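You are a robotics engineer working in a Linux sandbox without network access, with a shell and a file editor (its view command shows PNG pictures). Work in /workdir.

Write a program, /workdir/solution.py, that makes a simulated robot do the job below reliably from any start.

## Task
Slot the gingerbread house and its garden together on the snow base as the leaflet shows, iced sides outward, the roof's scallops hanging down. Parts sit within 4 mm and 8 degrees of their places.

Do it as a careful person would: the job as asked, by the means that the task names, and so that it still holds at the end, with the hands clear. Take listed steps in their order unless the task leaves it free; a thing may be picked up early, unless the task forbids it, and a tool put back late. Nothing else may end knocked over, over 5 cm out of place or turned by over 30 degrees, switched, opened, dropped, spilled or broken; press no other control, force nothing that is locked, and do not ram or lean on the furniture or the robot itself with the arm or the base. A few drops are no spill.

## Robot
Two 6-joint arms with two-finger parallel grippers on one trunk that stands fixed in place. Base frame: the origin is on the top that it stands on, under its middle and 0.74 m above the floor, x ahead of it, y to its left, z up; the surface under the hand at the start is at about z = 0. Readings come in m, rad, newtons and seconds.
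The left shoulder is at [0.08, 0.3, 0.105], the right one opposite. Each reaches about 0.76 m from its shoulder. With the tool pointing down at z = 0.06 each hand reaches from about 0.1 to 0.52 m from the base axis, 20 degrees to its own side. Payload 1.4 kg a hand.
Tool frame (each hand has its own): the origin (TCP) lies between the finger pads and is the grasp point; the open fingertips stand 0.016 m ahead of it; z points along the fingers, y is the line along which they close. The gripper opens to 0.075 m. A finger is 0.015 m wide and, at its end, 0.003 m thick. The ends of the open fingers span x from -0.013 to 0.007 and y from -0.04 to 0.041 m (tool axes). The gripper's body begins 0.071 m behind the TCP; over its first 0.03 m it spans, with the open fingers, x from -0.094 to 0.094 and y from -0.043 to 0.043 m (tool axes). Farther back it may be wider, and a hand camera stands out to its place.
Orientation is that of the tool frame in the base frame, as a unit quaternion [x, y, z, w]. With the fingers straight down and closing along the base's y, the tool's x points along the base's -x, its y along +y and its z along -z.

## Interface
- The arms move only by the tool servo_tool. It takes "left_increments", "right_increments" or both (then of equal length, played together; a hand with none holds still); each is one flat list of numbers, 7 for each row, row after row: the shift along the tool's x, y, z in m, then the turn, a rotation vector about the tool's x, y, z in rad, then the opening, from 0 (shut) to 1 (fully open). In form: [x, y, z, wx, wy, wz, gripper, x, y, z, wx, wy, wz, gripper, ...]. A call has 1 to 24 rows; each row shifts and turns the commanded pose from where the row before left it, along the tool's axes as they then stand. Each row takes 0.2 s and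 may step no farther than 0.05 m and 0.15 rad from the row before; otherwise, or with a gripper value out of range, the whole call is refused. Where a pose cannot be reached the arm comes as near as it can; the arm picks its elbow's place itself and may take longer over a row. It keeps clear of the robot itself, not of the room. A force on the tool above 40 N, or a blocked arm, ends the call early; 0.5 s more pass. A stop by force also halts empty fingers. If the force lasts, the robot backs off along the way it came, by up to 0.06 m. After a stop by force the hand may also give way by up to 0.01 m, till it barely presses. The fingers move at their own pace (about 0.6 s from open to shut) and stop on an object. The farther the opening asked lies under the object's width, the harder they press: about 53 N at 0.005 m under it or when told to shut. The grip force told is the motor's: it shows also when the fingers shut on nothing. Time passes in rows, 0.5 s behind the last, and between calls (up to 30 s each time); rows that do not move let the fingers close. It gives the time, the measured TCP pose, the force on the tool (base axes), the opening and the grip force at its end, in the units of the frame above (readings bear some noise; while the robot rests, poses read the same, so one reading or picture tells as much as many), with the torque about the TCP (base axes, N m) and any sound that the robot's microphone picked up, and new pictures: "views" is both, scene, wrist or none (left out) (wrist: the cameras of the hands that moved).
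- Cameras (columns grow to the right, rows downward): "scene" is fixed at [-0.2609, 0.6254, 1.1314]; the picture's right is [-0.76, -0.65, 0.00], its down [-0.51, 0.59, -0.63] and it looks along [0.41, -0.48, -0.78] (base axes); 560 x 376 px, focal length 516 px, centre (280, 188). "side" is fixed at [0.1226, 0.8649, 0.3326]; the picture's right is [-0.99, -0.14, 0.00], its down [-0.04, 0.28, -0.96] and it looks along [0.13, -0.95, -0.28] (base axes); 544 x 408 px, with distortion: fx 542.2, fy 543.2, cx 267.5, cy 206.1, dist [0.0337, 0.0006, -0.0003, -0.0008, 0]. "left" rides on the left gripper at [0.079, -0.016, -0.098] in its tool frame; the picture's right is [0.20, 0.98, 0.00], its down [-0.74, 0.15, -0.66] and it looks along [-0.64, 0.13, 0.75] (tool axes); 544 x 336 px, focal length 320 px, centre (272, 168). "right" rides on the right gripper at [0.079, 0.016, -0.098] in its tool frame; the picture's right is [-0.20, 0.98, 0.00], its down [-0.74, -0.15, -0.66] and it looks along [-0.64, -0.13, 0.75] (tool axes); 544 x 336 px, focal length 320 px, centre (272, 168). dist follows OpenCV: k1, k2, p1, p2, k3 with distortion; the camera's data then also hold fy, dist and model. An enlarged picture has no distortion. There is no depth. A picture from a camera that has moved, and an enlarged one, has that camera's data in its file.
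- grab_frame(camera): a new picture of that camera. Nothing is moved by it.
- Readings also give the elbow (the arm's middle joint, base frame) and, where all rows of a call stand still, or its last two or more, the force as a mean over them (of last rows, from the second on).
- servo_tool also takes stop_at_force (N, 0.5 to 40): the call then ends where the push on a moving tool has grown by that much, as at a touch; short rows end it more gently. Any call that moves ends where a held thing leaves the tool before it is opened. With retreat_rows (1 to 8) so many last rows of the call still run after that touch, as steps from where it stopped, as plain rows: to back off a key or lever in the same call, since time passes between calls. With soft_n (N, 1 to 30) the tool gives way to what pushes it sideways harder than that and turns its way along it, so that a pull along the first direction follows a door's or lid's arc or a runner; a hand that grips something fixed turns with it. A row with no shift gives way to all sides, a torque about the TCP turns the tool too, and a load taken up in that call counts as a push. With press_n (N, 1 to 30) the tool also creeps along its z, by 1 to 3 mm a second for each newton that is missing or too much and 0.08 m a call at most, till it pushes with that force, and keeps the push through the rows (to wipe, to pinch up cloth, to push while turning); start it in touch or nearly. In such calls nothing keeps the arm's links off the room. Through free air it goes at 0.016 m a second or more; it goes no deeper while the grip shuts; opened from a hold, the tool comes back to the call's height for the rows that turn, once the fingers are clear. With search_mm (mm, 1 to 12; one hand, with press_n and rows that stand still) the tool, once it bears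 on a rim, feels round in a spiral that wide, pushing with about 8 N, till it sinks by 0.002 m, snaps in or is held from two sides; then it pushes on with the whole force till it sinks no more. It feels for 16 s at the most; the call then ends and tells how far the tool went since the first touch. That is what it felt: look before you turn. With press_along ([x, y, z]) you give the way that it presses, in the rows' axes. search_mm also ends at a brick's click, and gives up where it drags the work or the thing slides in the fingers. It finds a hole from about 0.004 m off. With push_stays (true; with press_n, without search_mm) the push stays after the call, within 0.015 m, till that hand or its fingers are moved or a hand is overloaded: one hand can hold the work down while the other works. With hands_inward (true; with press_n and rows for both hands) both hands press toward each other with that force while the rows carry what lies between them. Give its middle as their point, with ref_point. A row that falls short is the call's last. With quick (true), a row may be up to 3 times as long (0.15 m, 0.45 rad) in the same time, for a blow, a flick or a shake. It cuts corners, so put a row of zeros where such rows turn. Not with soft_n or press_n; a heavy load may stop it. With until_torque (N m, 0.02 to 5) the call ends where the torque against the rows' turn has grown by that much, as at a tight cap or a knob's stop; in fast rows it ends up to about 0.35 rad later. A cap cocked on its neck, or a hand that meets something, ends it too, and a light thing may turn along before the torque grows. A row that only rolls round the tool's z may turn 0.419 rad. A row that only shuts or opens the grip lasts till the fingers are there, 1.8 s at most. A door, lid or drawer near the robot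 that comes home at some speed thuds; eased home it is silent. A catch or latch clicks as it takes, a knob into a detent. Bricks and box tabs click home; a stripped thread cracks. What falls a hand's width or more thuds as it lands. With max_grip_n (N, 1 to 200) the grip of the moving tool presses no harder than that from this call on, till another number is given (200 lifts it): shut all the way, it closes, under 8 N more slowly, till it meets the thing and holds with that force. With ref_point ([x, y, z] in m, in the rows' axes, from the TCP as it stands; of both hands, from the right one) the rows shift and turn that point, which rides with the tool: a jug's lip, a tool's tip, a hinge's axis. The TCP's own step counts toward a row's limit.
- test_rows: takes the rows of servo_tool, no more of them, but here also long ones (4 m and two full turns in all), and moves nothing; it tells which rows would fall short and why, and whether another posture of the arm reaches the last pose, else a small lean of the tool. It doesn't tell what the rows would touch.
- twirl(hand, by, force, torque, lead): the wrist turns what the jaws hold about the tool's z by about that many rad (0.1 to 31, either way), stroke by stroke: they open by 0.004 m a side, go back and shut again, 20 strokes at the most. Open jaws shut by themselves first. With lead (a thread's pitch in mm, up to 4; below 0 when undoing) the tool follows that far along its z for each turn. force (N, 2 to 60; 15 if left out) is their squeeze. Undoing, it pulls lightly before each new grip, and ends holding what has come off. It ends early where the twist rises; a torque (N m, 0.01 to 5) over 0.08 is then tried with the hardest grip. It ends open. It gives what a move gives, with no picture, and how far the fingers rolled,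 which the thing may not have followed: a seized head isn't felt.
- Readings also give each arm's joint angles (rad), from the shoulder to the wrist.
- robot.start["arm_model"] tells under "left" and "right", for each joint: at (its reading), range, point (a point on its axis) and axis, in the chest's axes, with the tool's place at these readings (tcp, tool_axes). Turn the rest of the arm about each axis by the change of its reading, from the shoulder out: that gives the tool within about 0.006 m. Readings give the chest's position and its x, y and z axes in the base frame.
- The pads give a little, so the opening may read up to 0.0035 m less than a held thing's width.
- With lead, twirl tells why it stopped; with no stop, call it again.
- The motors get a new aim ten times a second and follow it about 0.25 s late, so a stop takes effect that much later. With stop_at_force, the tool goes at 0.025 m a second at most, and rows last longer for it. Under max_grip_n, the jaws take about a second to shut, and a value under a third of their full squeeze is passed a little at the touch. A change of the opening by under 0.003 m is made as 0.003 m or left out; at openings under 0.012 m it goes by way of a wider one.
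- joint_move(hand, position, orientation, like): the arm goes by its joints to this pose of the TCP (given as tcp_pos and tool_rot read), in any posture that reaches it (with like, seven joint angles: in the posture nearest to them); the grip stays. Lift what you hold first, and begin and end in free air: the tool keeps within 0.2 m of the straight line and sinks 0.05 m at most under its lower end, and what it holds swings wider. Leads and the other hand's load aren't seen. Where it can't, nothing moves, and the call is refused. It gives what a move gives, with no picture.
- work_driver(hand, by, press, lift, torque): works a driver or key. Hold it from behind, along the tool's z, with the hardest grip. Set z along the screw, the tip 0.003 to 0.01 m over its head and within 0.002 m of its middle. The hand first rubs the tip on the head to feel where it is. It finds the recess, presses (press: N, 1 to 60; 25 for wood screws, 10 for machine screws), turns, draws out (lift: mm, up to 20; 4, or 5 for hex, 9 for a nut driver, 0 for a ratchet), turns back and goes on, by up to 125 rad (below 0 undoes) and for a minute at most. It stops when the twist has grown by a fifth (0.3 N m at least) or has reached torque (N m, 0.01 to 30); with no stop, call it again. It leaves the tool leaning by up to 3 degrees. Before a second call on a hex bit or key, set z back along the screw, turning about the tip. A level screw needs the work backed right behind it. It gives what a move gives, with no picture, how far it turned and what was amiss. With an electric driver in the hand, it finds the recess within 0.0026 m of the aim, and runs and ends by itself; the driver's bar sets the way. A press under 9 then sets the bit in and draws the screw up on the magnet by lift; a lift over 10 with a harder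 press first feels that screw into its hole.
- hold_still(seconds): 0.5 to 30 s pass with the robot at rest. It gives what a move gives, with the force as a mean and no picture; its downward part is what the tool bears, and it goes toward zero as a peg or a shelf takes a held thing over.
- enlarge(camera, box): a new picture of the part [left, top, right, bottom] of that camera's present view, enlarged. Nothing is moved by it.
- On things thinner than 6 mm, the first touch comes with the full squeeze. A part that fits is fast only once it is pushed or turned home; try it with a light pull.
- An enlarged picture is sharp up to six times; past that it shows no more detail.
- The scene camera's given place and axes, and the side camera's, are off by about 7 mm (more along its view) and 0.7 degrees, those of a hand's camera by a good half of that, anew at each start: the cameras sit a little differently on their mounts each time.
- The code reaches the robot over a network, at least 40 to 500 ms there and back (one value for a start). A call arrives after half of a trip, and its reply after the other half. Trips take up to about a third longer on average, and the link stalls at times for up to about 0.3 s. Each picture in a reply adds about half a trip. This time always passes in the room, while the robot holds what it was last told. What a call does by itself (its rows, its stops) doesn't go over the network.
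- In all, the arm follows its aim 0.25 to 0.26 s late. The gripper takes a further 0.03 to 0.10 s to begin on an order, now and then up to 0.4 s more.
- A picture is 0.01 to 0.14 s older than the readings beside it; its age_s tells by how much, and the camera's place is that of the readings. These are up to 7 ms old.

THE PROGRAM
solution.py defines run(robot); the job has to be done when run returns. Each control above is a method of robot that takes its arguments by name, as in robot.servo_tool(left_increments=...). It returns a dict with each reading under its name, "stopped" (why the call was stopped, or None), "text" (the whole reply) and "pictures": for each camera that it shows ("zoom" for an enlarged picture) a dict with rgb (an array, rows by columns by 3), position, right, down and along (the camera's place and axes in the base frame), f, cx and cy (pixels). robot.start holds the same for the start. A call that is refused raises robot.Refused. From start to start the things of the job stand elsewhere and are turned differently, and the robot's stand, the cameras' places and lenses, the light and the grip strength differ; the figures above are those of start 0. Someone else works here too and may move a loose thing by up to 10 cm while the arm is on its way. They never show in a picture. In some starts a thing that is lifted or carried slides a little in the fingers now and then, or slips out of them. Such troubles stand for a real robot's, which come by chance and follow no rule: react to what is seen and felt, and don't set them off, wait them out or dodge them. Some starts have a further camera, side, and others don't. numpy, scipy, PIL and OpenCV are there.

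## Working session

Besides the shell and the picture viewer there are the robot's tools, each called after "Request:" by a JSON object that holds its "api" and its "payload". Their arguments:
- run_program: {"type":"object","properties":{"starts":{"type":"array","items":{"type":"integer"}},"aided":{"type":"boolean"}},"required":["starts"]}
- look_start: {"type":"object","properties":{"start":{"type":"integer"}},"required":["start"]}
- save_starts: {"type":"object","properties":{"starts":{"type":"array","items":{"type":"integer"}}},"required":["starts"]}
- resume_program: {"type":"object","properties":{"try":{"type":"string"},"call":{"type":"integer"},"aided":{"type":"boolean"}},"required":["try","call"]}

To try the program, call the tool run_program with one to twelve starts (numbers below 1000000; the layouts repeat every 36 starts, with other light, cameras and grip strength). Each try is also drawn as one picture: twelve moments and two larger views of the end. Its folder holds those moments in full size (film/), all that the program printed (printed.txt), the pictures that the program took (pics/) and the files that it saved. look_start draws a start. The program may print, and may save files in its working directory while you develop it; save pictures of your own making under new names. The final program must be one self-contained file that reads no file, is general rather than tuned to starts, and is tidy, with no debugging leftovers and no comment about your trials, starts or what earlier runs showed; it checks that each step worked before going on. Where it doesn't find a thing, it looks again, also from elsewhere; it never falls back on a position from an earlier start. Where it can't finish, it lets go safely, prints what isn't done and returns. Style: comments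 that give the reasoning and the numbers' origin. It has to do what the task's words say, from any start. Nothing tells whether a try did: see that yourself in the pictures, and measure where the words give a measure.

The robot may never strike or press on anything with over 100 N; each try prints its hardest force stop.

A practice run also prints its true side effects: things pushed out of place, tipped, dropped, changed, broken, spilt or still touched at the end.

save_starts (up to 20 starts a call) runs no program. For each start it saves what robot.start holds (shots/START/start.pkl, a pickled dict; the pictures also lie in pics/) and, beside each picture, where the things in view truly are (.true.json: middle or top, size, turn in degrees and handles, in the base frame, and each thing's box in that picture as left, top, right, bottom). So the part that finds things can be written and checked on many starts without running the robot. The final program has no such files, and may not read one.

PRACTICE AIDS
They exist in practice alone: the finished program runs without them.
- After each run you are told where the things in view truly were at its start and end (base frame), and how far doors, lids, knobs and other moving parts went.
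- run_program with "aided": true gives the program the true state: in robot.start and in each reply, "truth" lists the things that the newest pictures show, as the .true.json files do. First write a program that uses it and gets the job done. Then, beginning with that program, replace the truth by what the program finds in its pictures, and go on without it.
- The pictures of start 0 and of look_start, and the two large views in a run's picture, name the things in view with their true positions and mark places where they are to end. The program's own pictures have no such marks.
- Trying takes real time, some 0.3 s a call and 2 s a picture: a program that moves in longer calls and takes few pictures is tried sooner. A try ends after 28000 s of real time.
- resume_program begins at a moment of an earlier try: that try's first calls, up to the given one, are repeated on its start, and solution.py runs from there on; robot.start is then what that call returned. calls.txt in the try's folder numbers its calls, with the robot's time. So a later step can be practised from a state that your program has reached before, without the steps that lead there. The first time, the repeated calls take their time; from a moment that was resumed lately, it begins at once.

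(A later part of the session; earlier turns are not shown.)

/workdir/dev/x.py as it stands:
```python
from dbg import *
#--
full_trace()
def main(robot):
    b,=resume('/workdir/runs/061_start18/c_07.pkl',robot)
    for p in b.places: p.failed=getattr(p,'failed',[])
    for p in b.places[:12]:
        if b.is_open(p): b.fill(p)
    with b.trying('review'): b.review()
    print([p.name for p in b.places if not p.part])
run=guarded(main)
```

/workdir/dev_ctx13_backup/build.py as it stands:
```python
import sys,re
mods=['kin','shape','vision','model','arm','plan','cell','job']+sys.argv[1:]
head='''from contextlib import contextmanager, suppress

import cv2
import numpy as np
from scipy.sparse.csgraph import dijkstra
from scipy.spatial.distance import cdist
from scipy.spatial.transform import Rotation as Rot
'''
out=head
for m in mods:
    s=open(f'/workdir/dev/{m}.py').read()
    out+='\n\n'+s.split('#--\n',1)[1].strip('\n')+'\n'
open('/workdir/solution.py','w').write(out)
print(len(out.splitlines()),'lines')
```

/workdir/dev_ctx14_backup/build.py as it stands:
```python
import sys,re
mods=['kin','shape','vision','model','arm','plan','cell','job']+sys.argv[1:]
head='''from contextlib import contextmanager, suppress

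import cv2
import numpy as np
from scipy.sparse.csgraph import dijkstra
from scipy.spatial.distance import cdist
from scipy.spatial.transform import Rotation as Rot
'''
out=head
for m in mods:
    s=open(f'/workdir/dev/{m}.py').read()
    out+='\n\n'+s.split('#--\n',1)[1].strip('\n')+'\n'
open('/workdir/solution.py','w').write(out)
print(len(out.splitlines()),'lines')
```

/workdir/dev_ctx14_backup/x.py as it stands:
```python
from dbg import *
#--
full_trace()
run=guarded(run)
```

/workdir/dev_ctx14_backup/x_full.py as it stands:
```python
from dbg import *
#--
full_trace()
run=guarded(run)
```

```bash
cd /workdir/dev; cp x_full.py x.py; python3 build.py dbg x; cat /tmp/smoke.py | head -30; cat dbg.py | head -160
```

```text
2332 lines
# runs bring/lift/straighten etc. against a robot that just echoes, to catch plain Python errors
import sys,os,warnings; os.makedirs('/tmp/smoke',exist_ok=True); os.chdir('/tmp/smoke'); sys.path.insert(0,'/workdir/dev'); warnings.simplefilter('ignore')
from off import *
import dbg
dbg.SAVE[0]=False
FakeRobot.Refused=KeyError
r=FakeRobot();r.start=pickle.load(open('/workdir/shots/0/start.pkl','rb'))
full_trace()
c=Builder(r);c.stand_at(shift(.05,.1,0))
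for hand,arm in c.arms.items(): arm.q=PARKED[0].copy()
c.lost=[]
c.parts+= [Thing('chimney',SHAPES['chimney'],at(300,-300,9)),Thing('gumdrop',SHAPES['gumdrop'],at(371,-233,9)),Thing('gumdrop',SHAPES['gumdrop'],at(486,-354,9))]
def send(s,commands):
    s.order=np.array(commands[-1])
    if len(commands)==1 or True: s.q=s.order-s.friction(s.order)*s.heading
    s.opening=s.grip*.075
Arm.send=send
def follow(s,path): s.q=np.array(path[-1]);s.order=s.q
Arm.follow=follow
Arm.relax=lambda s:None
def open_to(s,w): s.grip=w/.075;s.opening=w;s.squeeze=0
Arm.open_to=open_to
def pinch(s,w,q): s.opening=w;s.squeeze=5;return 5
Arm.pinch=pinch
Arm.settle=lambda s,T,*a:s.follow([s.joints(T)])
Arm.align=lambda s,T,*a:s.follow([s.joints(T)])
Arm.dip=lambda s,d,p:s.follow([s.joints(shift(0,0,-d)@s.tool())])
Cell.picture=lambda s,h,p=None:View(r.start['pictures'][h],s.arms[h].body,s.arms[h].eye)
Cell.fit=lambda s,*a,**k:.8
N=[0]
from job import *
#--
import pickle,time,os,sys,traceback,copy
np.set_printoptions(precision=1,suppress=True,linewidth=220)
LOG=[];NF=[0];T0=time.time()
def say(*a):
    with open('log.txt','a') as f: print('[%d %.0f]'%(CALLS[0],time.time()-T0),*a,file=f)
CALLS=[0];MARK=[0];LIMIT=[330,5400]
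class Cap(BaseException): pass
class Rec:
    def __init__(s,robot): s.r=robot;s.start=robot.start;s.Refused=robot.Refused;s.last=None
    def __getattr__(s,n):
        if n.startswith('__'): raise AttributeError(n)
        def f(**k):
            CALLS[0]+=1
            if CALLS[0]-MARK[0]>LIMIT[0] or time.time()-T0>LIMIT[1]: raise Cap()
            r=getattr(s.r,n)(**k);s.last=r
            LOG.append((CALLS[0],n,k,{a:b for a,b in r.items() if a!='pictures'}))
            if r.get('stopped') or 'sound' in r['text'] or 'heard' in r['text']: say('REPLY',r.get('stopped'),[l for l in r['text'].splitlines() if 'sound' in l or 'heard' in l])
            return r
        return f
def overlay(fit,k=0,scale=1.5):
    p=fit.probes[k];v=p.view
    im=cv2.resize(np.ascontiguousarray(v.rgb[:,:,::-1]),None,fx=scale,fy=scale,interpolation=cv2.INTER_CUBIC)
    if len(p.px):
        at=p.linearise([])[0];found,score=p.peaks(at,1.0)
        good=(score>0.65)&(np.abs(found-at)<1.2)
        for q,g in zip(p.px+p.normal*at[:,None],good):
            cv2.circle(im,tuple(np.rint(((q+0.5)*scale-0.5)*16).astype(int)),14,(0,255,0) if g else (255,0,255),-1,cv2.LINE_AA,4)
    return im
def dump(obj,name):
    class P(pickle.Pickler):
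        def persistent_id(s,o):
            if isinstance(o,Rec) or type(o).__name__=='FakeRobot': return 'robot'
            for k,v in NAMED.items():
                if o is v: return k
        def reducer_override(s,o):
            if type(o) is View: return (_mkview,({k:v for k,v in o.__dict__.items() if k not in('log','mount')},),{'mount':o.mount})
            return NotImplemented
    with open(name,'wb') as f: P(f).dump(obj)
def _mkview(d):
    v=View.__new__(View);v.__dict__.update(d);v.log=np.log(v.rgb.astype(np.float32)+12);return v
NAMED={**{'S_'+k:v for k,v in SHAPES.items()},'POLE':POLE,'ROOM':ROOM,**{'L%d'%k:v for k,v in LINK_SHAPES.items()},**{'c_'+c.__name__:c for c in(Thing,View,Tie,Shape,Arm,Cell,Grasps,Balls,Builder,Place,Leg)},'BLANKET':BLANKET,'mk':_mkview}
def load(name,robot):
    class U(pickle.Unpickler):
        def persistent_load(s,k): return robot if k=='robot' else NAMED[k]
    with open(name,'rb') as f: o=U(f).load()
    for c in o:
        if isinstance(c,Cell): c.arms['left'].partner,c.arms['right'].partner=c.arms['right'],c.arms['left']
    return o
_fit=Cell.fit;FITS=[]
_run=Fit.run
def run_(s): FITS.append(s);return _run(s)
Fit.run=run_
SAVE=[True]
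def save_fit(f,n):
    if not SAVE[0]: return
    ims=[overlay(f,i,1.0) for i in range(len(f.probes))];H=max(i.shape[0] for i in ims)
    cv2.imwrite('f%03d.jpg'%n,np.hstack([np.pad(i,((0,H-i.shape[0]),(0,0),(0,0))) for i in ims]))
def fit_(self,views,focus=None,*a,**k):
    NF[0]+=1
    if SAVE[0]: dump((self,views,(focus,)+a,k),'f%03d.pkl'%NF[0])
    self.scenery();before={arm.hand:arm.tool() for arm in self.arms.values()};seats={h:x.seat for h,x in self.arms.items()}
    del FITS[:];t=time.time();r=_fit(self,views,focus,*a,**k)
    f=min(FITS,key=lambda f:abs(f.support(focus.thing)-r)) if focus else FITS[0]
    s='fit %d %.1fs x%d%s share %.2f'%(NF[0],time.time()-t,len(FITS),'W' if f is not FITS[0] else '',r)
    for v in views: s+=' | %s f%.0f %.2f d%s'%(v.mount.name,v.f,f.support(view=v),twist(inv(before[v.mount.name])@v.mount.T)*1e3 if v.mount.name in before else '')
    for th in f.free:
        if th.name in SHAPES: s+='\n      %s %.2f at %s sd %s'%(th.name,f.support(th),show(th.T),np.sqrt(np.diag(f.spread(th)))*1e3)
    for h,x in self.arms.items():
        if x.held:
            d=twist(x.seat@inv(seats[h]))*1e3;s+=' seat d%s'%d
            if np.linalg.norm(d[:3])>2.5 or abs(d[4])>50: say('SEATJUMP',NF[0],d,'share %.2f'%r)
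    say(s);save_fit(f,NF[0])
    return r
_polish=Cell.polish
def polish_(self,focus,snaps,*a):
    NF[0]+=1;del FITS[:];r=_polish(self,focus,snaps,*a)
    f=min(FITS,key=lambda f:abs(f.support(focus.thing)-r))
    say('polish',NF[0],focus.thing.name,'%.2f'%r,'x%d'%len(FITS),show(focus.thing.T));save_fit(f,NF[0]);return r
def show(T): return '%s %s'%(T[:3,3]*1e3,Rot.from_matrix(T[:3,:3]).as_euler('xyz',degrees=True))
def install(): Cell.fit=fit_;Cell.polish=polish_
def checkpoint(obj,tag):
    dump((CALLS[0],obj),'c_%s.pkl'%tag);say('CHECKPOINT',tag,'call',CALLS[0])
def resume(path,robot):
    n,obj=load(path,robot);MARK[0]=CALLS[0]=n;return obj
def onethread():
    import ctypes,warnings,resource
    warnings.showwarning=lambda m,c,f,l,*a: say('WARN',m,l)
    say({k:v for k,v in os.environ.items() if 'THREAD' in k},os.cpu_count())
    cv2.setNumThreads(1)
        lib=ctypes.CDLL(path)
        for n in ('scipy_openblas_set_num_threads64_','scipy_openblas_set_num_threads','openblas_set_num_threads64_','openblas_set_num_threads'):
            if hasattr(lib,n): getattr(lib,n)(1)
_print=print
def print(*a,**k):
    if 'file' not in k: say('PRINT',*a)
    _print(*a,**k)
def guarded(main):
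    def run(robot):
        install();onethread()
        try: main(Rec(robot))
        except Cap: say('CAP');print('CAP')
        except Exception: say(traceback.format_exc());print(traceback.format_exc()[-600:])
        say('END cpu %.0f'%time.process_time())
        pickle.dump(LOG,open('calls.pkl','wb'))
    return run

def trace(cls,*names):
    for n in names:
        def wrap(f,n=n):
            def g(self,*a,**k):
                c=CALLS[0]
                try: r=f(self,*a,**k)
                except Exception as e:
                    say('  !',n,type(e).__name__,[getattr(x,'name',x) for x in e.args],traceback.format_exc() if isinstance(e,ValueError) else '');raise
                arm=self if isinstance(self,Arm) else a[0] if a and isinstance(a[0],Arm) else a[0].arm if a and isinstance(a[0],Leg) else None
                t=''
                if arm is not None:
                    t=arm.hand+' tcp '+show(arm.tool())+' open %.1f F%.1f'%(arm.opening*1e3,arm.squeeze)
                    if arm.held and PLACE:
                        P=arm.tool()@arm.seat;G=PLACE[0].goal();tips=TIPS[PLACE[0].kind]
                        t=arm.hand[0]+' tips %s rot %s F%.1f f%s'%(np.array2string(((move(P,tips)-move(G,tips))*1e3).ravel()),np.degrees(twist(P@inv(G))[3:]),arm.squeeze,arm.force)
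                elif a and isinstance(a[0],Thing): t=a[0].name+' '+show(a[0].T)
                elif a and isinstance(a[0],Place): t=a[0].name+' '+(show(a[0].part.T) if a[0].part else 'EMPTY')
                out='' if r is None or isinstance(r,(dict,Fit,View)) else r.name if isinstance(r,Place) else '%.2f'%r if isinstance(r,float) else r
                if n=='spot': out='%.2f %s'%(r[0],show(r[1]));t=a[0].name
                if isinstance(r,Leg): out='%s %s -> %s grasp %s w%.0f'%(r.arm.hand,show(r.part.T),r.place.name+' '+show(r.place.T),show(r.grasp),r.width*1e3)
                say('  >',n,'(%d)'%(CALLS[0]-c),t,out)
                return r
            return g
        setattr(cls,n,wrap(getattr(cls,n)))
PLACE=[]
def full_trace():
    trace(Builder,'next_leg','approach','take','look','bring','insert','deliver','inspect','confirm','fill','spot','find','likeness','review','straighten','lift','mesh')
    trace(Arm,'pinch','dip')
    t0=Arm.settle
    def settle(s,T,p,*a):
        c=CALLS[0];r=t0(s,T,p,*a);say('  settle (%d)'%(CALLS[0]-c),r*1e3,a);return r
    Arm.settle=settle
    s0=Arm.slide
    def slide(s,T,*a):
        r=s0(s,T,*a);m=np.linalg.norm((s.tool()-T)[:3,3])
        if m>.004: say('SLIDEMISS %.1f'%(m*1e3),s.hand,s.held and s.held.name,s.force)
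        return r
    Arm.slide=slide
    b0=Builder.bring
    def bring(s,leg,place,*a): PLACE[:]=[place];return b0(s,leg,place,*a)
    Builder.bring=bring
    c0=Builder.carry
    def carry(s,leg): del PLACE[:];return c0(s,leg)
    Builder.carry=carry
    f0=Builder.fill
    def fill(s,place):
        MARK[0]=CALLS[0];say('=====',place.name);checkpoint((s,),'%02d'%s.places.index(place));return f0(s,place)
    Builder.fill=fill
```

Request:
{"api": "run_program", "payload": {"starts": [3,15,18,19,13,0]}}

```text
start 3: the program ran to its end; ended at 1959 s after 1151 calls; force stops 0; side effects: none; picture: runs/064_start3/film.png
truly, at the start (base frame, m): gingerbread side wall middle [0.24, 0.3, 0.047], turned -90.0 degrees; gingerbread side wall middle [0.31, 0.3, 0.047], turned -90.0 degrees; gingerbread door gable middle [0.4, -0.15, 0.071], turned -90.0 degrees; gingerbread window gable middle [0.475, -0.15, 0.071], turned -90.0 degrees; gingerbread roof panel middle [0.39, 0.3, 0.045], turned -90.0 degrees; gingerbread roof panel middle [0.465, 0.3, 0.045], turned -90.0 degrees; gingerbread ridge strip middle [0.3, 0.442, 0.026], turned -90.0 degrees; gingerbread chimney middle [0.368, -0.173, 0.027], turned 64.0 degrees; gumdrop middle [0.331, -0.242, 0.02], turned 91.0 degrees; peppermint stick middle [0.385, -0.295, 0.042], turned -90.0 degrees; gingerbread fence middle [0.24, -0.105, 0.03], turned -90.0 degrees; gumdrop middle [0.295, -0.331, 0.02], turned -34.0 degrees; peppermint stick middle [0.455, -0.295, 0.042], turned -90.0 degrees; gingerbread fence middle [0.24, -0.195, 0.03], turned -90.0 degrees; gingerbread fir tree middle [0.32, -0.105, 0.05], turned -90.0 degrees; gingerbread man middle [0.32, -0.19, 0.047], turned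 -90.0 degrees
truly, at the end (base frame, m): gingerbread side wall middle [0.396, 0.121, 0.052], turned -180.0 degrees; gingerbread side wall middle [0.396, 0.031, 0.052], turned 0.0 degrees; gingerbread door gable middle [0.344, 0.076, 0.086], turned -90.0 degrees; gingerbread window gable middle [0.448, 0.076, 0.086], turned 90.0 degrees; gingerbread roof panel middle [0.395, 0.117, 0.106], turned -180.0 degrees; gingerbread roof panel middle [0.395, 0.035, 0.106], turned 0.0 degrees; gingerbread ridge strip middle [0.398, 0.076, 0.14], turned -90.0 degrees; gingerbread chimney middle [0.398, 0.075, 0.159], turned 90.0 degrees; gumdrop middle [0.367, 0.075, 0.152], turned -22.0 degrees; peppermint stick middle [0.302, 0.1, 0.047], turned -15.0 degrees; gingerbread fence middle [0.238, 0.135, 0.035], turned -90.0 degrees; gumdrop middle [0.43, 0.076, 0.152], turned -166.0 degrees; peppermint stick middle [0.302, 0.048, 0.047], turned 165.0 degrees; gingerbread fence middle [0.238, 0.014, 0.035], turned -90.0 degrees; gingerbread fir tree middle [0.288, 0.147, 0.055], turned -90.0 degrees; gingerbread man middle [0.287, 0.002, 0.052], turned -90.0 degrees
The house and its garden stand.

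start 15: the program ran to its end; ended at 1990 s after 1149 calls; force stops 0; side effects: none; picture: runs/064_start15/film.png
truly, at the start (base frame, m): gingerbread side wall middle [0.24, 0.25, 0.047], turned -90.0 degrees; gingerbread side wall middle [0.31, 0.25, 0.047], turned -90.0 degrees; gingerbread door gable middle [0.4, -0.2, 0.071], turned -90.0 degrees; gingerbread window gable middle [0.475, -0.2, 0.071], turned -90.0 degrees; gingerbread roof panel middle [0.39, 0.25, 0.045], turned -90.0 degrees; gingerbread roof panel middle [0.465, 0.25, 0.045], turned -90.0 degrees; gingerbread ridge strip middle [0.3, 0.392, 0.026], turned -90.0 degrees; gingerbread chimney middle [0.494, -0.345, 0.027], turned 92.0 degrees; gumdrop middle [0.439, -0.216, 0.02], turned -56.0 degrees; peppermint stick middle [0.385, -0.345, 0.042], turned -90.0 degrees; gingerbread fence middle [0.24, -0.155, 0.03], turned -90.0 degrees; gumdrop middle [0.37, -0.271, 0.02], turned 167.0 degrees; peppermint stick middle [0.455, -0.345, 0.042], turned -90.0 degrees; gingerbread fence middle [0.24, -0.245, 0.03], turned -90.0 degrees; gingerbread fir tree middle [0.32, -0.155, 0.05], turned -90.0 degrees; gingerbread man middle [0.32, -0.24, 0.047], turned -90.0 degrees
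truly, at the end (base frame, m): gingerbread side wall middle [0.394, -0.019, 0.052], turned 0.0 degrees; gingerbread side wall middle [0.394, 0.071, 0.052], turned 180.0 degrees; gingerbread door gable middle [0.342, 0.026, 0.086], turned -90.0 degrees; gingerbread window gable middle [0.446, 0.026, 0.086], turned 90.0 degrees; gingerbread roof panel middle [0.393, 0.067, 0.106], turned 180.0 degrees; gingerbread roof panel middle [0.394, -0.015, 0.106], turned 0.0 degrees; gingerbread ridge strip middle [0.394, 0.027, 0.14], turned -90.0 degrees; gingerbread chimney middle [0.394, 0.027, 0.159], turned -180.0 degrees; gumdrop middle [0.425, 0.027, 0.152], turned 10.0 degrees; peppermint stick middle [0.302, 0.05, 0.047], turned -15.0 degrees; gingerbread fence middle [0.238, 0.085, 0.035], turned -90.0 degrees; gumdrop middle [0.364, 0.027, 0.152], turned 43.0 degrees; peppermint stick middle [0.302, -0.001, 0.047], turned -180.0 degrees; gingerbread fence middle [0.238, -0.035, 0.035], turned -90.0 degrees; gingerbread fir tree middle [0.287, 0.097, 0.055], turned -90.0 degrees; gingerbread man middle [0.287, -0.048, 0.052], turned -90.0 degrees
The house and its garden stand.

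start 18: the program ran to its end; ended at 2355 s after 1356 calls; force stops 0; side effects: none; picture: runs/064_start18/film.png
truly, at the start (base frame, m): gingerbread side wall middle [0.24, 0.25, 0.047], turned -90.0 degrees; gingerbread side wall middle [0.31, 0.25, 0.047], turned -90.0 degrees; gingerbread door gable middle [0.4, -0.2, 0.071], turned -90.0 degrees; gingerbread window gable middle [0.475, -0.2, 0.071], turned -90.0 degrees; gingerbread roof panel middle [0.39, 0.25, 0.045], turned -90.0 degrees; gingerbread roof panel middle [0.465, 0.25, 0.045], turned -90.0 degrees; gingerbread ridge strip middle [0.3, 0.392, 0.026], turned -90.0 degrees; gingerbread chimney middle [0.439, -0.426, 0.01], turned -6.0 degrees; gumdrop middle [0.195, -0.351, 0.008], turned 83.0 degrees; peppermint stick middle [0.385, -0.345, 0.042], turned -90.0 degrees; gingerbread fence middle [0.24, -0.155, 0.03], turned -90.0 degrees; gumdrop middle [0.523, -0.306, 0.008], turned 101.0 degrees; peppermint stick middle [0.455, -0.345, 0.042], turned -90.0 degrees; gingerbread fence middle [0.24, -0.245, 0.03], turned -90.0 degrees; gingerbread fir tree middle [0.32, -0.155, 0.05], turned -90.0 degrees; gingerbread man middle [0.32, -0.24, 0.047], turned -90.0 degrees
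truly, at the end (base frame, m): gingerbread side wall middle [0.395, -0.019, 0.052], turned 0.0 degrees; gingerbread side wall middle [0.395, 0.071, 0.052], turned -180.0 degrees; gingerbread door gable middle [0.343, 0.026, 0.086], turned -90.0 degrees; gingerbread window gable middle [0.447, 0.026, 0.086], turned 90.0 degrees; gingerbread roof panel middle [0.394, 0.067, 0.106], turned -180.0 degrees; gingerbread roof panel middle [0.394, -0.015, 0.106], turned 0.0 degrees; gingerbread ridge strip middle [0.397, 0.027, 0.14], turned -90.0 degrees; gingerbread chimney middle [0.397, 0.027, 0.159], turned 89.0 degrees; gumdrop middle [0.364, 0.025, 0.151], turned 18.0 degrees; peppermint stick middle [0.302, 0.051, 0.047], turned -30.0 degrees; gingerbread fence middle [0.238, -0.035, 0.035], turned -90.0 degrees; gumdrop middle [0.427, 0.027, 0.152], turned 94.0 degrees; peppermint stick middle [0.302, -0.001, 0.047], turned -166.0 degrees; gingerbread fence middle [0.238, 0.084, 0.035], turned -90.0 degrees; gingerbread fir tree middle [0.288, 0.097, 0.055], turned -90.0 degrees; gingerbread man middle [0.288, -0.047, 0.052], turned -90.0 degrees
front gumdrop: stopped in row 3 (right hand): the held thing left the tool; the commanded pose is now the measured one
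The house and its garden stand.

start 19: the program ran to its end; ended at 2273 s after 1110 calls; force stops 0; side effects: none; picture: runs/064_start19/film.png
truly, at the start (base frame, m): gingerbread side wall middle [0.24, 0.3, 0.047], turned -90.0 degrees; gingerbread side wall middle [0.31, 0.3, 0.047], turned -90.0 degrees; gingerbread door gable middle [0.4, -0.15, 0.071], turned -90.0 degrees; gingerbread window gable middle [0.475, -0.15, 0.071], turned -90.0 degrees; gingerbread roof panel middle [0.39, 0.3, 0.045], turned -90.0 degrees; gingerbread roof panel middle [0.465, 0.3, 0.045], turned -90.0 degrees; gingerbread ridge strip middle [0.3, 0.442, 0.026], turned -90.0 degrees; gingerbread chimney middle [0.256, -0.284, 0.027], turned 7.0 degrees; gumdrop middle [0.353, -0.181, 0.02], turned -108.0 degrees; peppermint stick middle [0.385, -0.295, 0.042], turned -90.0 degrees; gingerbread fence middle [0.24, -0.105, 0.03], turned -90.0 degrees; gumdrop middle [0.369, -0.104, 0.02], turned -58.0 degrees; peppermint stick middle [0.455, -0.295, 0.042], turned -90.0 degrees; gingerbread fence middle [0.24, -0.195, 0.03], turned -90.0 degrees; gingerbread fir tree middle [0.32, -0.105, 0.05], turned -90.0 degrees; gingerbread man middle [0.32, -0.19, 0.047], turned -90.0 degrees
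truly, at the end (base frame, m): gingerbread side wall middle [0.394, 0.03, 0.052], turned 0.0 degrees; gingerbread side wall middle [0.394, 0.12, 0.052], turned -180.0 degrees; gingerbread door gable middle [0.342, 0.075, 0.086], turned -90.0 degrees; gingerbread window gable middle [0.446, 0.076, 0.086], turned 90.0 degrees; gingerbread roof panel middle [0.394, 0.116, 0.106], turned -180.0 degrees; gingerbread roof panel middle [0.395, 0.035, 0.106], turned 0.0 degrees; gingerbread ridge strip middle [0.394, 0.076, 0.14], turned -90.0 degrees; gingerbread chimney middle [0.394, 0.076, 0.159], turned -89.0 degrees; gumdrop middle [0.425, 0.076, 0.152], turned 42.0 degrees; peppermint stick middle [0.302, 0.1, 0.047], turned -15.0 degrees; gingerbread fence middle [0.238, 0.135, 0.035], turned -90.0 degrees; gumdrop middle [0.363, 0.075, 0.152], turned -57.0 degrees; peppermint stick middle [0.302, 0.049, 0.047], turned 180.0 degrees; gingerbread fence middle [0.238, 0.014, 0.035], turned -90.0 degrees; gingerbread fir tree middle [0.288, 0.147, 0.055], turned -90.0 degrees; gingerbread man middle [0.288, 0.002, 0.052], turned -90.0 degrees
The house and its garden stand.

start 13: the program ran to its end; ended at 2028 s after 1145 calls; force stops 0; side effects: none; picture: runs/064_start13/film.png
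truly, at the start (base frame, m): gingerbread side wall middle [0.24, 0.25, 0.047], turned -90.0 degrees; gingerbread side wall middle [0.31, 0.25, 0.047], turned -90.0 degrees; gingerbread door gable middle [0.4, -0.2, 0.071], turned -90.0 degrees; gingerbread window gable middle [0.475, -0.2, 0.071], turned -90.0 degrees; gingerbread roof panel middle [0.39, 0.25, 0.045], turned -90.0 degrees; gingerbread roof panel middle [0.465, 0.25, 0.045], turned -90.0 degrees; gingerbread ridge strip middle [0.3, 0.392, 0.026], turned -90.0 degrees; gingerbread chimney middle [0.179, -0.217, 0.01], turned 176.0 degrees; gumdrop middle [0.303, -0.301, 0.02], turned 26.0 degrees; peppermint stick middle [0.385, -0.345, 0.042], turned -90.0 degrees; gingerbread fence middle [0.24, -0.155, 0.03], turned -90.0 degrees; gumdrop middle [0.489, -0.304, 0.02], turned 13.0 degrees; peppermint stick middle [0.455, -0.345, 0.042], turned -90.0 degrees; gingerbread fence middle [0.24, -0.245, 0.03], turned -90.0 degrees; gingerbread fir tree middle [0.32, -0.155, 0.05], turned -90.0 degrees; gingerbread man middle [0.32, -0.24, 0.047], turned -90.0 degrees
truly, at the end (base frame, m): gingerbread side wall middle [0.394, -0.019, 0.052], turned 0.0 degrees; gingerbread side wall middle [0.394, 0.071, 0.052], turned 180.0 degrees; gingerbread door gable middle [0.342, 0.026, 0.086], turned -90.0 degrees; gingerbread window gable middle [0.446, 0.026, 0.086], turned 90.0 degrees; gingerbread roof panel middle [0.394, 0.067, 0.106], turned 180.0 degrees; gingerbread roof panel middle [0.394, -0.015, 0.106], turned 0.0 degrees; gingerbread ridge strip middle [0.394, 0.026, 0.14], turned -91.0 degrees; gingerbread chimney middle [0.394, 0.026, 0.159], turned -90.0 degrees; gumdrop middle [0.425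, 0.026, 0.152], turned -71.0 degrees; peppermint stick middle [0.302, 0.051, 0.047], turned 0.0 degrees; gingerbread fence middle [0.237, -0.035, 0.035], turned -90.0 degrees; gumdrop middle [0.363, 0.026, 0.152], turned 58.0 degrees; peppermint stick middle [0.302, -0.001, 0.047], turned -180.0 degrees; gingerbread fence middle [0.237, 0.085, 0.035], turned -90.0 degrees; gingerbread fir tree middle [0.287, 0.097, 0.055], turned -90.0 degrees; gingerbread man middle [0.287, -0.047, 0.052], turned -90.0 degrees
The house and its garden stand.

start 0: the program ran to its end; ended at 2166 s after 1186 calls; force stops 0; side effects: none; picture: runs/064_start0/film.png
truly, at the start (base frame, m): gingerbread side wall middle [0.24, 0.25, 0.047], turned -90.0 degrees; gingerbread side wall middle [0.31, 0.25, 0.047], turned -90.0 degrees; gingerbread door gable middle [0.4, -0.2, 0.071], turned -90.0 degrees; gingerbread window gable middle [0.475, -0.2, 0.071], turned -90.0 degrees; gingerbread roof panel middle [0.39, 0.25, 0.045], turned -90.0 degrees; gingerbread roof panel middle [0.465, 0.25, 0.045], turned -90.0 degrees; gingerbread ridge strip middle [0.3, 0.392, 0.026], turned -90.0 degrees; gingerbread chimney middle [0.29, -0.421, 0.01], turned -2.0 degrees; gumdrop middle [0.371, -0.233, 0.02], turned -55.0 degrees; peppermint stick middle [0.385, -0.345, 0.042], turned -90.0 degrees; gingerbread fence middle [0.24, -0.155, 0.03], turned -90.0 degrees; gumdrop middle [0.486, -0.354, 0.02], turned -74.0 degrees; peppermint stick middle [0.455, -0.345, 0.042], turned -90.0 degrees; gingerbread fence middle [0.24, -0.245, 0.03], turned -90.0 degrees; gingerbread fir tree middle [0.32, -0.155, 0.05], turned -90.0 degrees; gingerbread man middle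 [0.32, -0.24, 0.047], turned -90.0 degrees
truly, at the end (base frame, m): gingerbread side wall middle [0.394, -0.019, 0.052], turned 0.0 degrees; gingerbread side wall middle [0.394, 0.071, 0.052], turned 180.0 degrees; gingerbread door gable middle [0.342, 0.026, 0.086], turned -91.0 degrees; gingerbread window gable middle [0.446, 0.026, 0.086], turned 90.0 degrees; gingerbread roof panel middle [0.395, 0.067, 0.106], turned 180.0 degrees; gingerbread roof panel middle [0.394, -0.015, 0.106], turned 0.0 degrees; gingerbread ridge strip middle [0.394, 0.027, 0.14], turned -90.0 degrees; gingerbread chimney middle [0.222, -0.47, 0.01], turned -6.0 degrees; gumdrop middle [0.425, 0.027, 0.152], turned 118.0 degrees; peppermint stick middle [0.302, 0.05, 0.047], turned -15.0 degrees; gingerbread fence middle [0.238, -0.035, 0.035], turned -90.0 degrees; gumdrop middle [0.364, 0.027, 0.152], turned -74.0 degrees; peppermint stick middle [0.302, -0.001, 0.047], turned 169.0 degrees; gingerbread fence middle [0.238, 0.084, 0.035], turned -90.0 degrees; gingerbread fir tree middle [0.288, 0.097, 0.055], turned -90.0 degrees; gingerbread man middle [0.288, -0.048, 0.052], turned -90.0 degrees
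chimney: the chimney is not where it should be
chimney: no part was found that a hand can take there
chimney: no part was found that a hand can take there
chimney: no part was found that a hand can take there
chimney: no part was found that a hand can take there
Not done: chimney
```

```bash
cd /workdir; cat dev/lg.sh; for s in 3 18; do echo "== $s"; grep -n -E "review|straighten|PRINT|polish.*(ridge|gumdrop|chimney|door|window)|  ! " runs/064_start$s/log.txt | cut -c1-200 | head -40; done
```

```text
#!/bin/bash
# usage: lg.sh rundir from to [extra grep -v pattern] -> condensed log between calls
awk -F'[][ ]' -v a=${2:-0} -v b=${3:-99999} '/^\[[0-9]/{n=$2} n>=a&&n<=b' /workdir/runs/$1*/log.txt | grep -v "^      \|\] fit\|CHECKP\|! next_leg\|> fill\|> deliver${4:+\|$4}" | sed -E 's/ +/ /g; s/\[ /[/g; s/ \]/]/g; s/ EMPTY//; s/^\[([0-9]+) [0-9]+\]/\1/' | cut -c1-150
== 3
20:[52 98] polish 15 gumdrop 0.84 x1 [ 330.9 -292.2    9. ] [ -0.1   0.1 -52.5]
27:[59 141] polish 18 gumdrop 0.93 x1 [ 294.9 -380.9    9. ] [ -0.    0.1 -43.7]
33:[66 187] polish 21 chimney 0.81 x1 [ 368.1 -223.3    8.9] [   0.4    0.  -116.7]
862:[1138 2389] polish 183 window 0.38 x2 [445.8  25.2  27.3] [  0.1  -0.5 179.7]
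864:[1138 2389] polish 184 door 0.65 x1 [342.   25.7  27. ] [-0.2  1.3  0.2]
867:[1138 2391] polish 187 ridge 0.51 x2 [396.9  25.  133.1] [ 0.6  0.  -0.2]
868:[1138 2392] polish 188 gumdrop 0.13 x2 [425.2  25.1 141.7] [-0.3 -0.3  0.4]
872:[1148 2412] polish 191 gumdrop 0.59 x1 [428.3  25.  141.1] [-0.   3.  -0.2]
874:[1148 2413] polish 192 gumdrop 0.23 x2 [363.3  24.4 141.5] [ 0.  -0.7  0.4]
876:[1148 2414] polish 193 chimney 0.52 x2 [396.4  25.3 141.1] [ 0.5  0.6 -0.2]
883:[1148 2416]   > review (30)  
884:[1148 2416]   > straighten (0) ridge [396.9  25.  133.1] [ 0.6  0.  -0.2] False
885:[1151 2424] PRINT The house and its garden stand.
== 18
21:[49 92] polish 15 gumdrop 0.90 x1 [ 512.6 -305.9    8.5] [149.  90. 152.]
27:[56 129] polish 18 gumdrop 0.38 x2 [ 198.2 -350.3   -0. ] [  0.   -0.  -57.2]
64:[117 478] polish 36 chimney 0.84 x1 [ 438.1 -407.7   10. ] [ 36.3  89.7 -52. ]
549:[709 1614] polish 124 gumdrop 0.47 x2 [ 187.3 -353.6    8.5] [ 3.7 90.  19.6]
561:[721 1655]   ! pinch Stopped ['stopped in row 3 (right hand): the held thing left the tool; the commanded pose is now the measured one'] 
562:[721 1655]   ! take Stopped ['stopped in row 3 (right hand): the held thing left the tool; the commanded pose is now the measured one'] 
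563:[723 1657] PRINT front gumdrop: stopped in row 3 (right hand): the held thing left the tool; the commanded pose is now the measured one
1011:[1317 2796] polish 226 window 0.57 x1 [446.   25.3  27.4] [ -0.   -0.8 179.7]
1012:[1317 2796] polish 227 door 0.73 x1 [341.3  25.7  27.4] [-0.1  1.5 -0. ]
1015:[1317 2797] polish 230 ridge 0.66 x1 [397.6  26.3 133. ] [ 0.3 -0.1  0.1]
1016:[1317 2798] polish 231 gumdrop 0.55 x2 [427.1  26.  141.4] [ 0.1  2.4 -0.3]
1017:[1317 2798] polish 232 gumdrop 0.33 x2 [366.6  25.9 140.7] [-0.5 -3.1 -0.1]
1019:[1317 2798] polish 233 chimney 0.57 x1 [398.7  26.6 141.1] [-0.5 -1.4 -0.6]
1028:[1317 2800]   > review (21)  
1040:[1337 2834]   > straighten (20) ridge [395.8  25.6 132.6] [ 0.3 -0.2  0.2] True
1047:[1353 2859] polish 248 window 0.61 x1 [446.   25.4  27.4] [ -0.   -0.8 179.7]
1048:[1353 2859] polish 249 door 0.73 x1 [341.3  25.8  27.3] [-0.1  1.3 -0.1]
1051:[1353 2860] polish 252 ridge 0.63 x1 [396.1  25.9 133. ] [ 0.3 -0.2 -0. ]
1052:[1353 2860] polish 253 gumdrop 0.72 x1 [426.9  26.2 140.8] [-0.   0.   0.2]
1053:[1353 2860] polish 254 gumdrop 0.30 x2 [364.8  25.4 140.5] [0.  0.  0.2]
1055:[1353 2861] polish 255 chimney 0.76 x1 [396.1  26.2 140.6] [ 0.   0.2 -0.2]
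1062:[1353 2862]   > review (16)  
1063:[1353 2862]   > straighten (0) ridge [396.1  25.9 133. ] [ 0.3 -0.2 -0. ] False
1064:[1356 2870] PRINT The house and its garden stand.
```

```bash
cd /workdir; grep -n -E "=====|PRINT|  ! |next_leg|> find|> spot" runs/064_start0/log.txt | cut -c1-230 | head -70
```

```text
14:[44 68] ===== left wall
16:[44 75]   > spot (0) gumdrop 0.70 [ 371.7 -233.4    9. ] [  0.    0.  -23.9]
19:[51 103]   > spot (0) gumdrop 0.72 [ 372.6 -232.8    9. ] [0. 0. 4.]
21:[51 103]   > find (7) gumdrop [ 371.  -233.2    9. ] [-0.  0.  4.] True
23:[51 118]   > spot (0) gumdrop 0.59 [ 493.3 -360.    17.5] [-147.5   90.     0. ]
26:[59 152]   > spot (0) gumdrop 0.70 [ 486.5 -354.3    9. ] [  0.    0.  -44.9]
28:[59 153]   > find (8) gumdrop [ 486.2 -354.4    9. ] [  0.    0.  -44.9] True
29:[59 167]   > spot (0) chimney 0.27 [ 142.  -387.8    0. ] [  0.    0.  -75.6]
32:[61 192]   > spot (0) chimney 0.27 [ 141.  -387.8    0. ] [  0.    0.  -82.6]
34:[61 207]   > spot (0) chimney 0.25 [ 148.1 -373.2    0. ] [  0.    0.  -71.4]
36:[65 227]   > spot (0) chimney 0.45 [ 290.2 -433.5    9.9] [-93.8  90.    0. ]
40:[71 249]   > spot (0) chimney 0.69 [ 288.6 -404.3    9.9] [90.3 90.   0. ]
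42:[71 249]   > find (12) chimney [ 291.1 -402.7    9.9] [  5.8  89.8 -87.1] True
43:[71 252]   > next_leg (27) left wall EMPTY left [310. 250.  12.] [0. 0. 0.] -> left wall [395.  70.  17.] [  0.   0. -90.] grasp [-0.  -1.8 66.8] [-180.   15.  -90.] w7
77:[119 337] ===== right wall
79:[119 339]   > next_leg (0) right wall EMPTY left [240. 250.  12.] [0. 0. 0.] -> right wall [395. -20.  17.] [ 0.  0. 90.] grasp [ 0.   1.8 60.8] [180.  15.  90.] w7
112:[171 431] ===== window gable
114:[171 439]   > next_leg (0) window gable EMPTY right [ 475. -200.   12.] [0. 0. 0.] -> rest [ 475. -200.   12.] [  0.   0. 180.] grasp [-0. -0. 73.] [-180.    0.  -90.] w7
144:[221 538]   > next_leg (0) window gable EMPTY right [ 475. -200.   12.] [  0.   0. 180.] -> window gable [447.  25.  27.] [  0.   0. 180.] grasp [ 0.   4.9 94.9] [180.  45.  90.] w7
211:[305 668] ===== door gable
213:[305 669]   > next_leg (0) door gable EMPTY right [ 400. -200.   12.] [0. 0. 0.] -> door gable [343.  25.  27.] [0. 0. 0.] grasp [ -0.   -3.5 102.1] [-180.   30.  -90.] w7
280:[366 794] ===== left roof
282:[366 818]   > next_leg (0) left roof EMPTY left [390. 250.  12.] [0. 0. 0.] -> rest [310. 250.  12.] [0. 0. 0.] grasp [-0. -0. 55.] [-180.    0.  -90.] w7
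311:[409 909]   > next_leg (0) left roof EMPTY right [310. 250.  12.] [0. 0. 0.] -> left roof [395.   89.6  82.2] [  0.  45. -90.] grasp [-0.   7.1 58.9] [180.  45. -90.] w7
358:[466 1007] ===== right roof
360:[466 1008]   > next_leg (0) right roof EMPTY left [465. 250.  12.] [0. 0. 0.] -> right roof [395.  -39.6  82.2] [-0. 45. 90.] grasp [-0. -0. 67.] [180.   0.  90.] w7
405:[518 1103] ===== ridge
407:[518 1104]   > next_leg (0) ridge EMPTY left [300. 392.  19.] [0. 0. 0.] -> ridge [395.   25.  133.3] [0. 0. 0.] grasp [-6.5  0.  18.3] [180.  30. 180.] w36
455:[566 1187] ===== back gumdrop
457:[566 1218]   > next_leg (0) back gumdrop EMPTY right [ 371.  -233.2    9. ] [-0.  0.  4.] -> rest [ 310. -340.    9.] [ 0.  0. 45.] grasp [-0.  0. 25.] [180.   0. 180.] w17
485:[608 1309]   > next_leg (0) back gumdrop EMPTY right [ 310. -340.    9.] [ 0.  0. 45.] -> back gumdrop [426.   25.  141.3] [0. 0. 0.] grasp [-1.7 -6.3 23.3] [180. -30.  75.] w17
523:[653 1400] ===== front gumdrop
525:[653 1407]   > next_leg (0) front gumdrop EMPTY right [ 486.2 -354.4    9. ] [  0.    0.  -44.9] -> rest [ 310. -340.    9.] [ 0.  0. 45.] grasp [ 0.  0. 25.] [-180.    0. -165.] w17
555:[704 1516]   > next_leg (0) front gumdrop EMPTY right [ 310. -340.    9.] [ 0.  0. 45.] -> front gumdrop [364.   25.  141.3] [0. 0. 0.] grasp [-1.7 -6.3 23.3] [180. -30.  75.] w17
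593:[762 1624] ===== chimney
596:[762 1628]   > next_leg (0) chimney EMPTY right [ 291.1 -402.7    9.9] [  5.8  89.8 -87.1] -> rest [ 310.  -322.    18.9] [90. 90.  0.] grasp [-11.6   0.   10.9] [-0. 75. -0.] w20
600:[771 1649]   ! approach Lost ['chimney'] 
601:[771 1649] PRINT chimney: the chimney is not where it should be
604:[777 1659]   > spot (0) chimney 0.49 [ 235.2 -461.     9.9] [-172.3   90.     0. ]
607:[784 1671]   > spot (0) chimney 0.64 [ 220.7 -452.8    9.9] [88. 90.  0.]
609:[784 1671]   > find (13) chimney [ 222.7 -451.8    9.8] [ -10.    89.7 -104.3] True
610:[784 1680]   > next_leg (13) chimney EMPTY 
611:[784 1680] PRINT chimney: no part was found that a hand can take there
613:[784 1680] ===== left stick
615:[784 1684]   > next_leg (0) left stick EMPTY right [ 385. -345.   12.] [0. 0. 0.] -> left stick [302.  51.  17.] [0. 0. 0.] grasp [ 0.8  2.9 47.2] [-180.  -30. -105.] w10
650:[833 1781] ===== right stick
652:[833 1783]   > next_leg (0) right stick EMPTY right [ 455. -345.   12.] [0. 0. 0.] -> right stick [302.  -1.  17.] [0. 0. 0.] grasp [-1.6 -2.7 53.6] [180. -15.  60.] w10
691:[899 1917] ===== tree
693:[899 1918]   > next_leg (0) tree EMPTY right [ 320. -155.   12.] [0. 0. 0.] -> tree [288.  97.  17.] [0. 0. 0.] grasp [-0.  -1.8 66.8] [-180.   15.  -90.] w7
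730:[952 2030] ===== man
732:[952 2030]   > next_leg (0) man EMPTY right [ 320. -240.   12.] [0. 0. 0.] -> man [288. -47.  17.] [0. 0. 0.] grasp [-0.  -1.8 66.8] [-180.   15.  -90.] w7
764:[1003 2111] ===== left fence
766:[1003 2113]   > next_leg (0) left fence EMPTY right [ 240. -245.   12.] [0. 0. 0.] -> left fence [238.  85.  17.] [0. 0. 0.] grasp [-0. -0. 31.] [-180.    0.  -90.] w7
801:[1053 2225] ===== right fence
803:[1053 2225]   > next_leg (0) right fence EMPTY right [ 240. -155.   12.] [0. 0. 0.] -> right fence [238. -35.  17.] [0. 0. 0.] grasp [-0. -0. 31.] [-180.    0.  -90.] w7
859:[1123 2386] ===== chimney
861:[1123 2395]   > next_leg (0) chimney EMPTY 
862:[1123 2395] PRINT chimney: no part was found that a hand can take there
885:[1142 2437] ===== chimney
887:[1142 2445]   > next_leg (0) chimney EMPTY 
888:[1142 2445] PRINT chimney: no part was found that a hand can take there
913:[1162 2490] ===== chimney
915:[1162 2498]   > next_leg (0) chimney EMPTY 
916:[1162 2498] PRINT chimney: no part was found that a hand can take there
940:[1186 2549] PRINT Not done: chimney
```

```bash
cd /workdir; for s in 3 18 15; do echo "== $s"; awk '/=====/{print} /^      (ridge|door|window) /{print}' runs/064_start$s/log.txt | sed -E 's/ sd .*//; s/ +/ /g' | awk '/=====/{if(l)print l; for(k in last)print last[k]; delete last; l=""; print; next}{last[$1]=$0}' | sed -n 3,32p | cut -c1-100; done
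```

```text
== 3
[164 365] ===== window gable
 window 0.68 at [446.3 26.1 27.4] [ 0. 0.1 179.6]
[291 594] ===== door gable
 door 0.77 at [341.8 24.5 27.4] [-0.1 -0. -0.1]
[366 747] ===== left roof
 window 0.69 at [445.9 24.7 27.3] [ 0.1 -0.1 179.8]
 door 0.72 at [341.8 24.4 27.4] [-0.1 -0.2 0. ]
[455 954] ===== right roof
 window 0.55 at [445.8 24.1 27.3] [ 0.1 -0.2 179.7]
 door 0.69 at [341.5 24.2 27.3] [-0.1 -0.1 0. ]
[502 1038] ===== ridge
 ridge 0.70 at [394. 25.4 133.3] [-0.2 -0.1 0.1]
 window 0.42 at [445.7 24.9 27.3] [ 0.1 -0.1 179.7]
 door 0.52 at [341.7 24.4 27.3] [-0.2 0. 0. ]
[555 1121] ===== back gumdrop
 ridge 0.66 at [393.7 25.1 133.1] [0.3 0. 0.3]
[639 1359] ===== front gumdrop
 ridge 0.64 at [394. 25.1 133.1] [ 0.4 -0.1 0.3]
[731 1565] ===== chimney
 ridge 0.72 at [394.2 24.5 132.9] [ 0.5 -0. -0. ]
[779 1646] ===== left stick
[845 1773] ===== right stick
[905 1891] ===== tree
[957 2016] ===== man
[1015 2119] ===== left fence
[1066 2249] ===== right fence
== 18
[215 640] ===== window gable
 window 0.68 at [445.4 24.9 27.5] [ -0. -0.2 -179.8]
[339 849] ===== door gable
 door 0.76 at [341.3 25.3 27.5] [-0. 0.2 -0.3]
[399 974] ===== left roof
 window 0.66 at [445.5 24.8 27.6] [ -0. -0.2 179.8]
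 door 0.62 at [341.7 25.6 27.6] [-0.2 -0.1 -0.1]
[493 1169] ===== right roof
 window 0.63 at [445.8 24.6 27.4] [ -0.1 -0.2 179.7]
 door 0.70 at [341.4 25.1 27.4] [-0.2 0.1 -0.2]
[538 1273] ===== ridge
 ridge 0.76 at [392.9 25.8 133.3] [-0.1 -0. -0.4]
 window 0.49 at [445.7 24.8 27.4] [ -0.1 0.1 179.8]
 door 0.63 at [341.5 25.2 27.5] [-0.2 0.1 0.1]
[590 1362] ===== back gumdrop
 ridge 0.72 at [396.3 25.7 133. ] [-0. 0. -0.1]
[693 1586] ===== front gumdrop
 ridge 0.69 at [397.6 25.8 133.1] [ 0. -0.3 -0.1]
[913 2024] ===== chimney
 ridge 0.70 at [397.6 25.9 133. ] [ 0.2 -0.2 -0.2]
[1004 2170] ===== left stick
[1059 2268] ===== right stick
[1111 2365] ===== tree
[1156 2474] ===== man
[1216 2590] ===== left fence
[1254 2696] ===== right fence
== 15
[170 389] ===== window gable
 window 0.74 at [445.1 24. 27.6] [ 0. -0.6 -179.7]
[296 613] ===== door gable
 door 0.76 at [341.3 24.4 27.3] [-0.1 0.2 -0.1]
[362 746] ===== left roof
 window 0.74 at [445.4 24.2 27.6] [ 0. -0.3 179.9]
 door 0.60 at [341.7 24.2 27.4] [-0.1 -0.1 0.1]
[482 1000] ===== right roof
 window 0.56 at [445.4 24.3 27.5] [ -0.1 -0.5 179.5]
 door 0.64 at [341.7 24.3 27.3] [-0.1 -0.2 -0. ]
[534 1087] ===== ridge
 ridge 0.75 at [393.7 25.5 133.3] [-0.2 -0.1 -0.2]
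 window 0.60 at [445.3 24.4 27.5] [ -0.1 -0.2 179.7]
 door 0.57 at [341.7 24.7 27.5] [-0.2 0.1 -0.1]
[586 1173] ===== back gumdrop
 ridge 0.65 at [393.6 25.1 133.3] [-0.1 -0.1 -0.2]
[641 1306] ===== front gumdrop
 ridge 0.73 at [393.8 25.1 133.3] [ 0.1 -0.4 0.1]
[744 1525] ===== chimney
 ridge 0.63 at [393.9 25.1 133.4] [ 0.2 -0.1 -0.3]
[793 1615] ===== left stick
[856 1733] ===== right stick
[918 1861] ===== tree
[974 2018] ===== man
[1034 2127] ===== left fence
[1081 2270] ===== right fence
```

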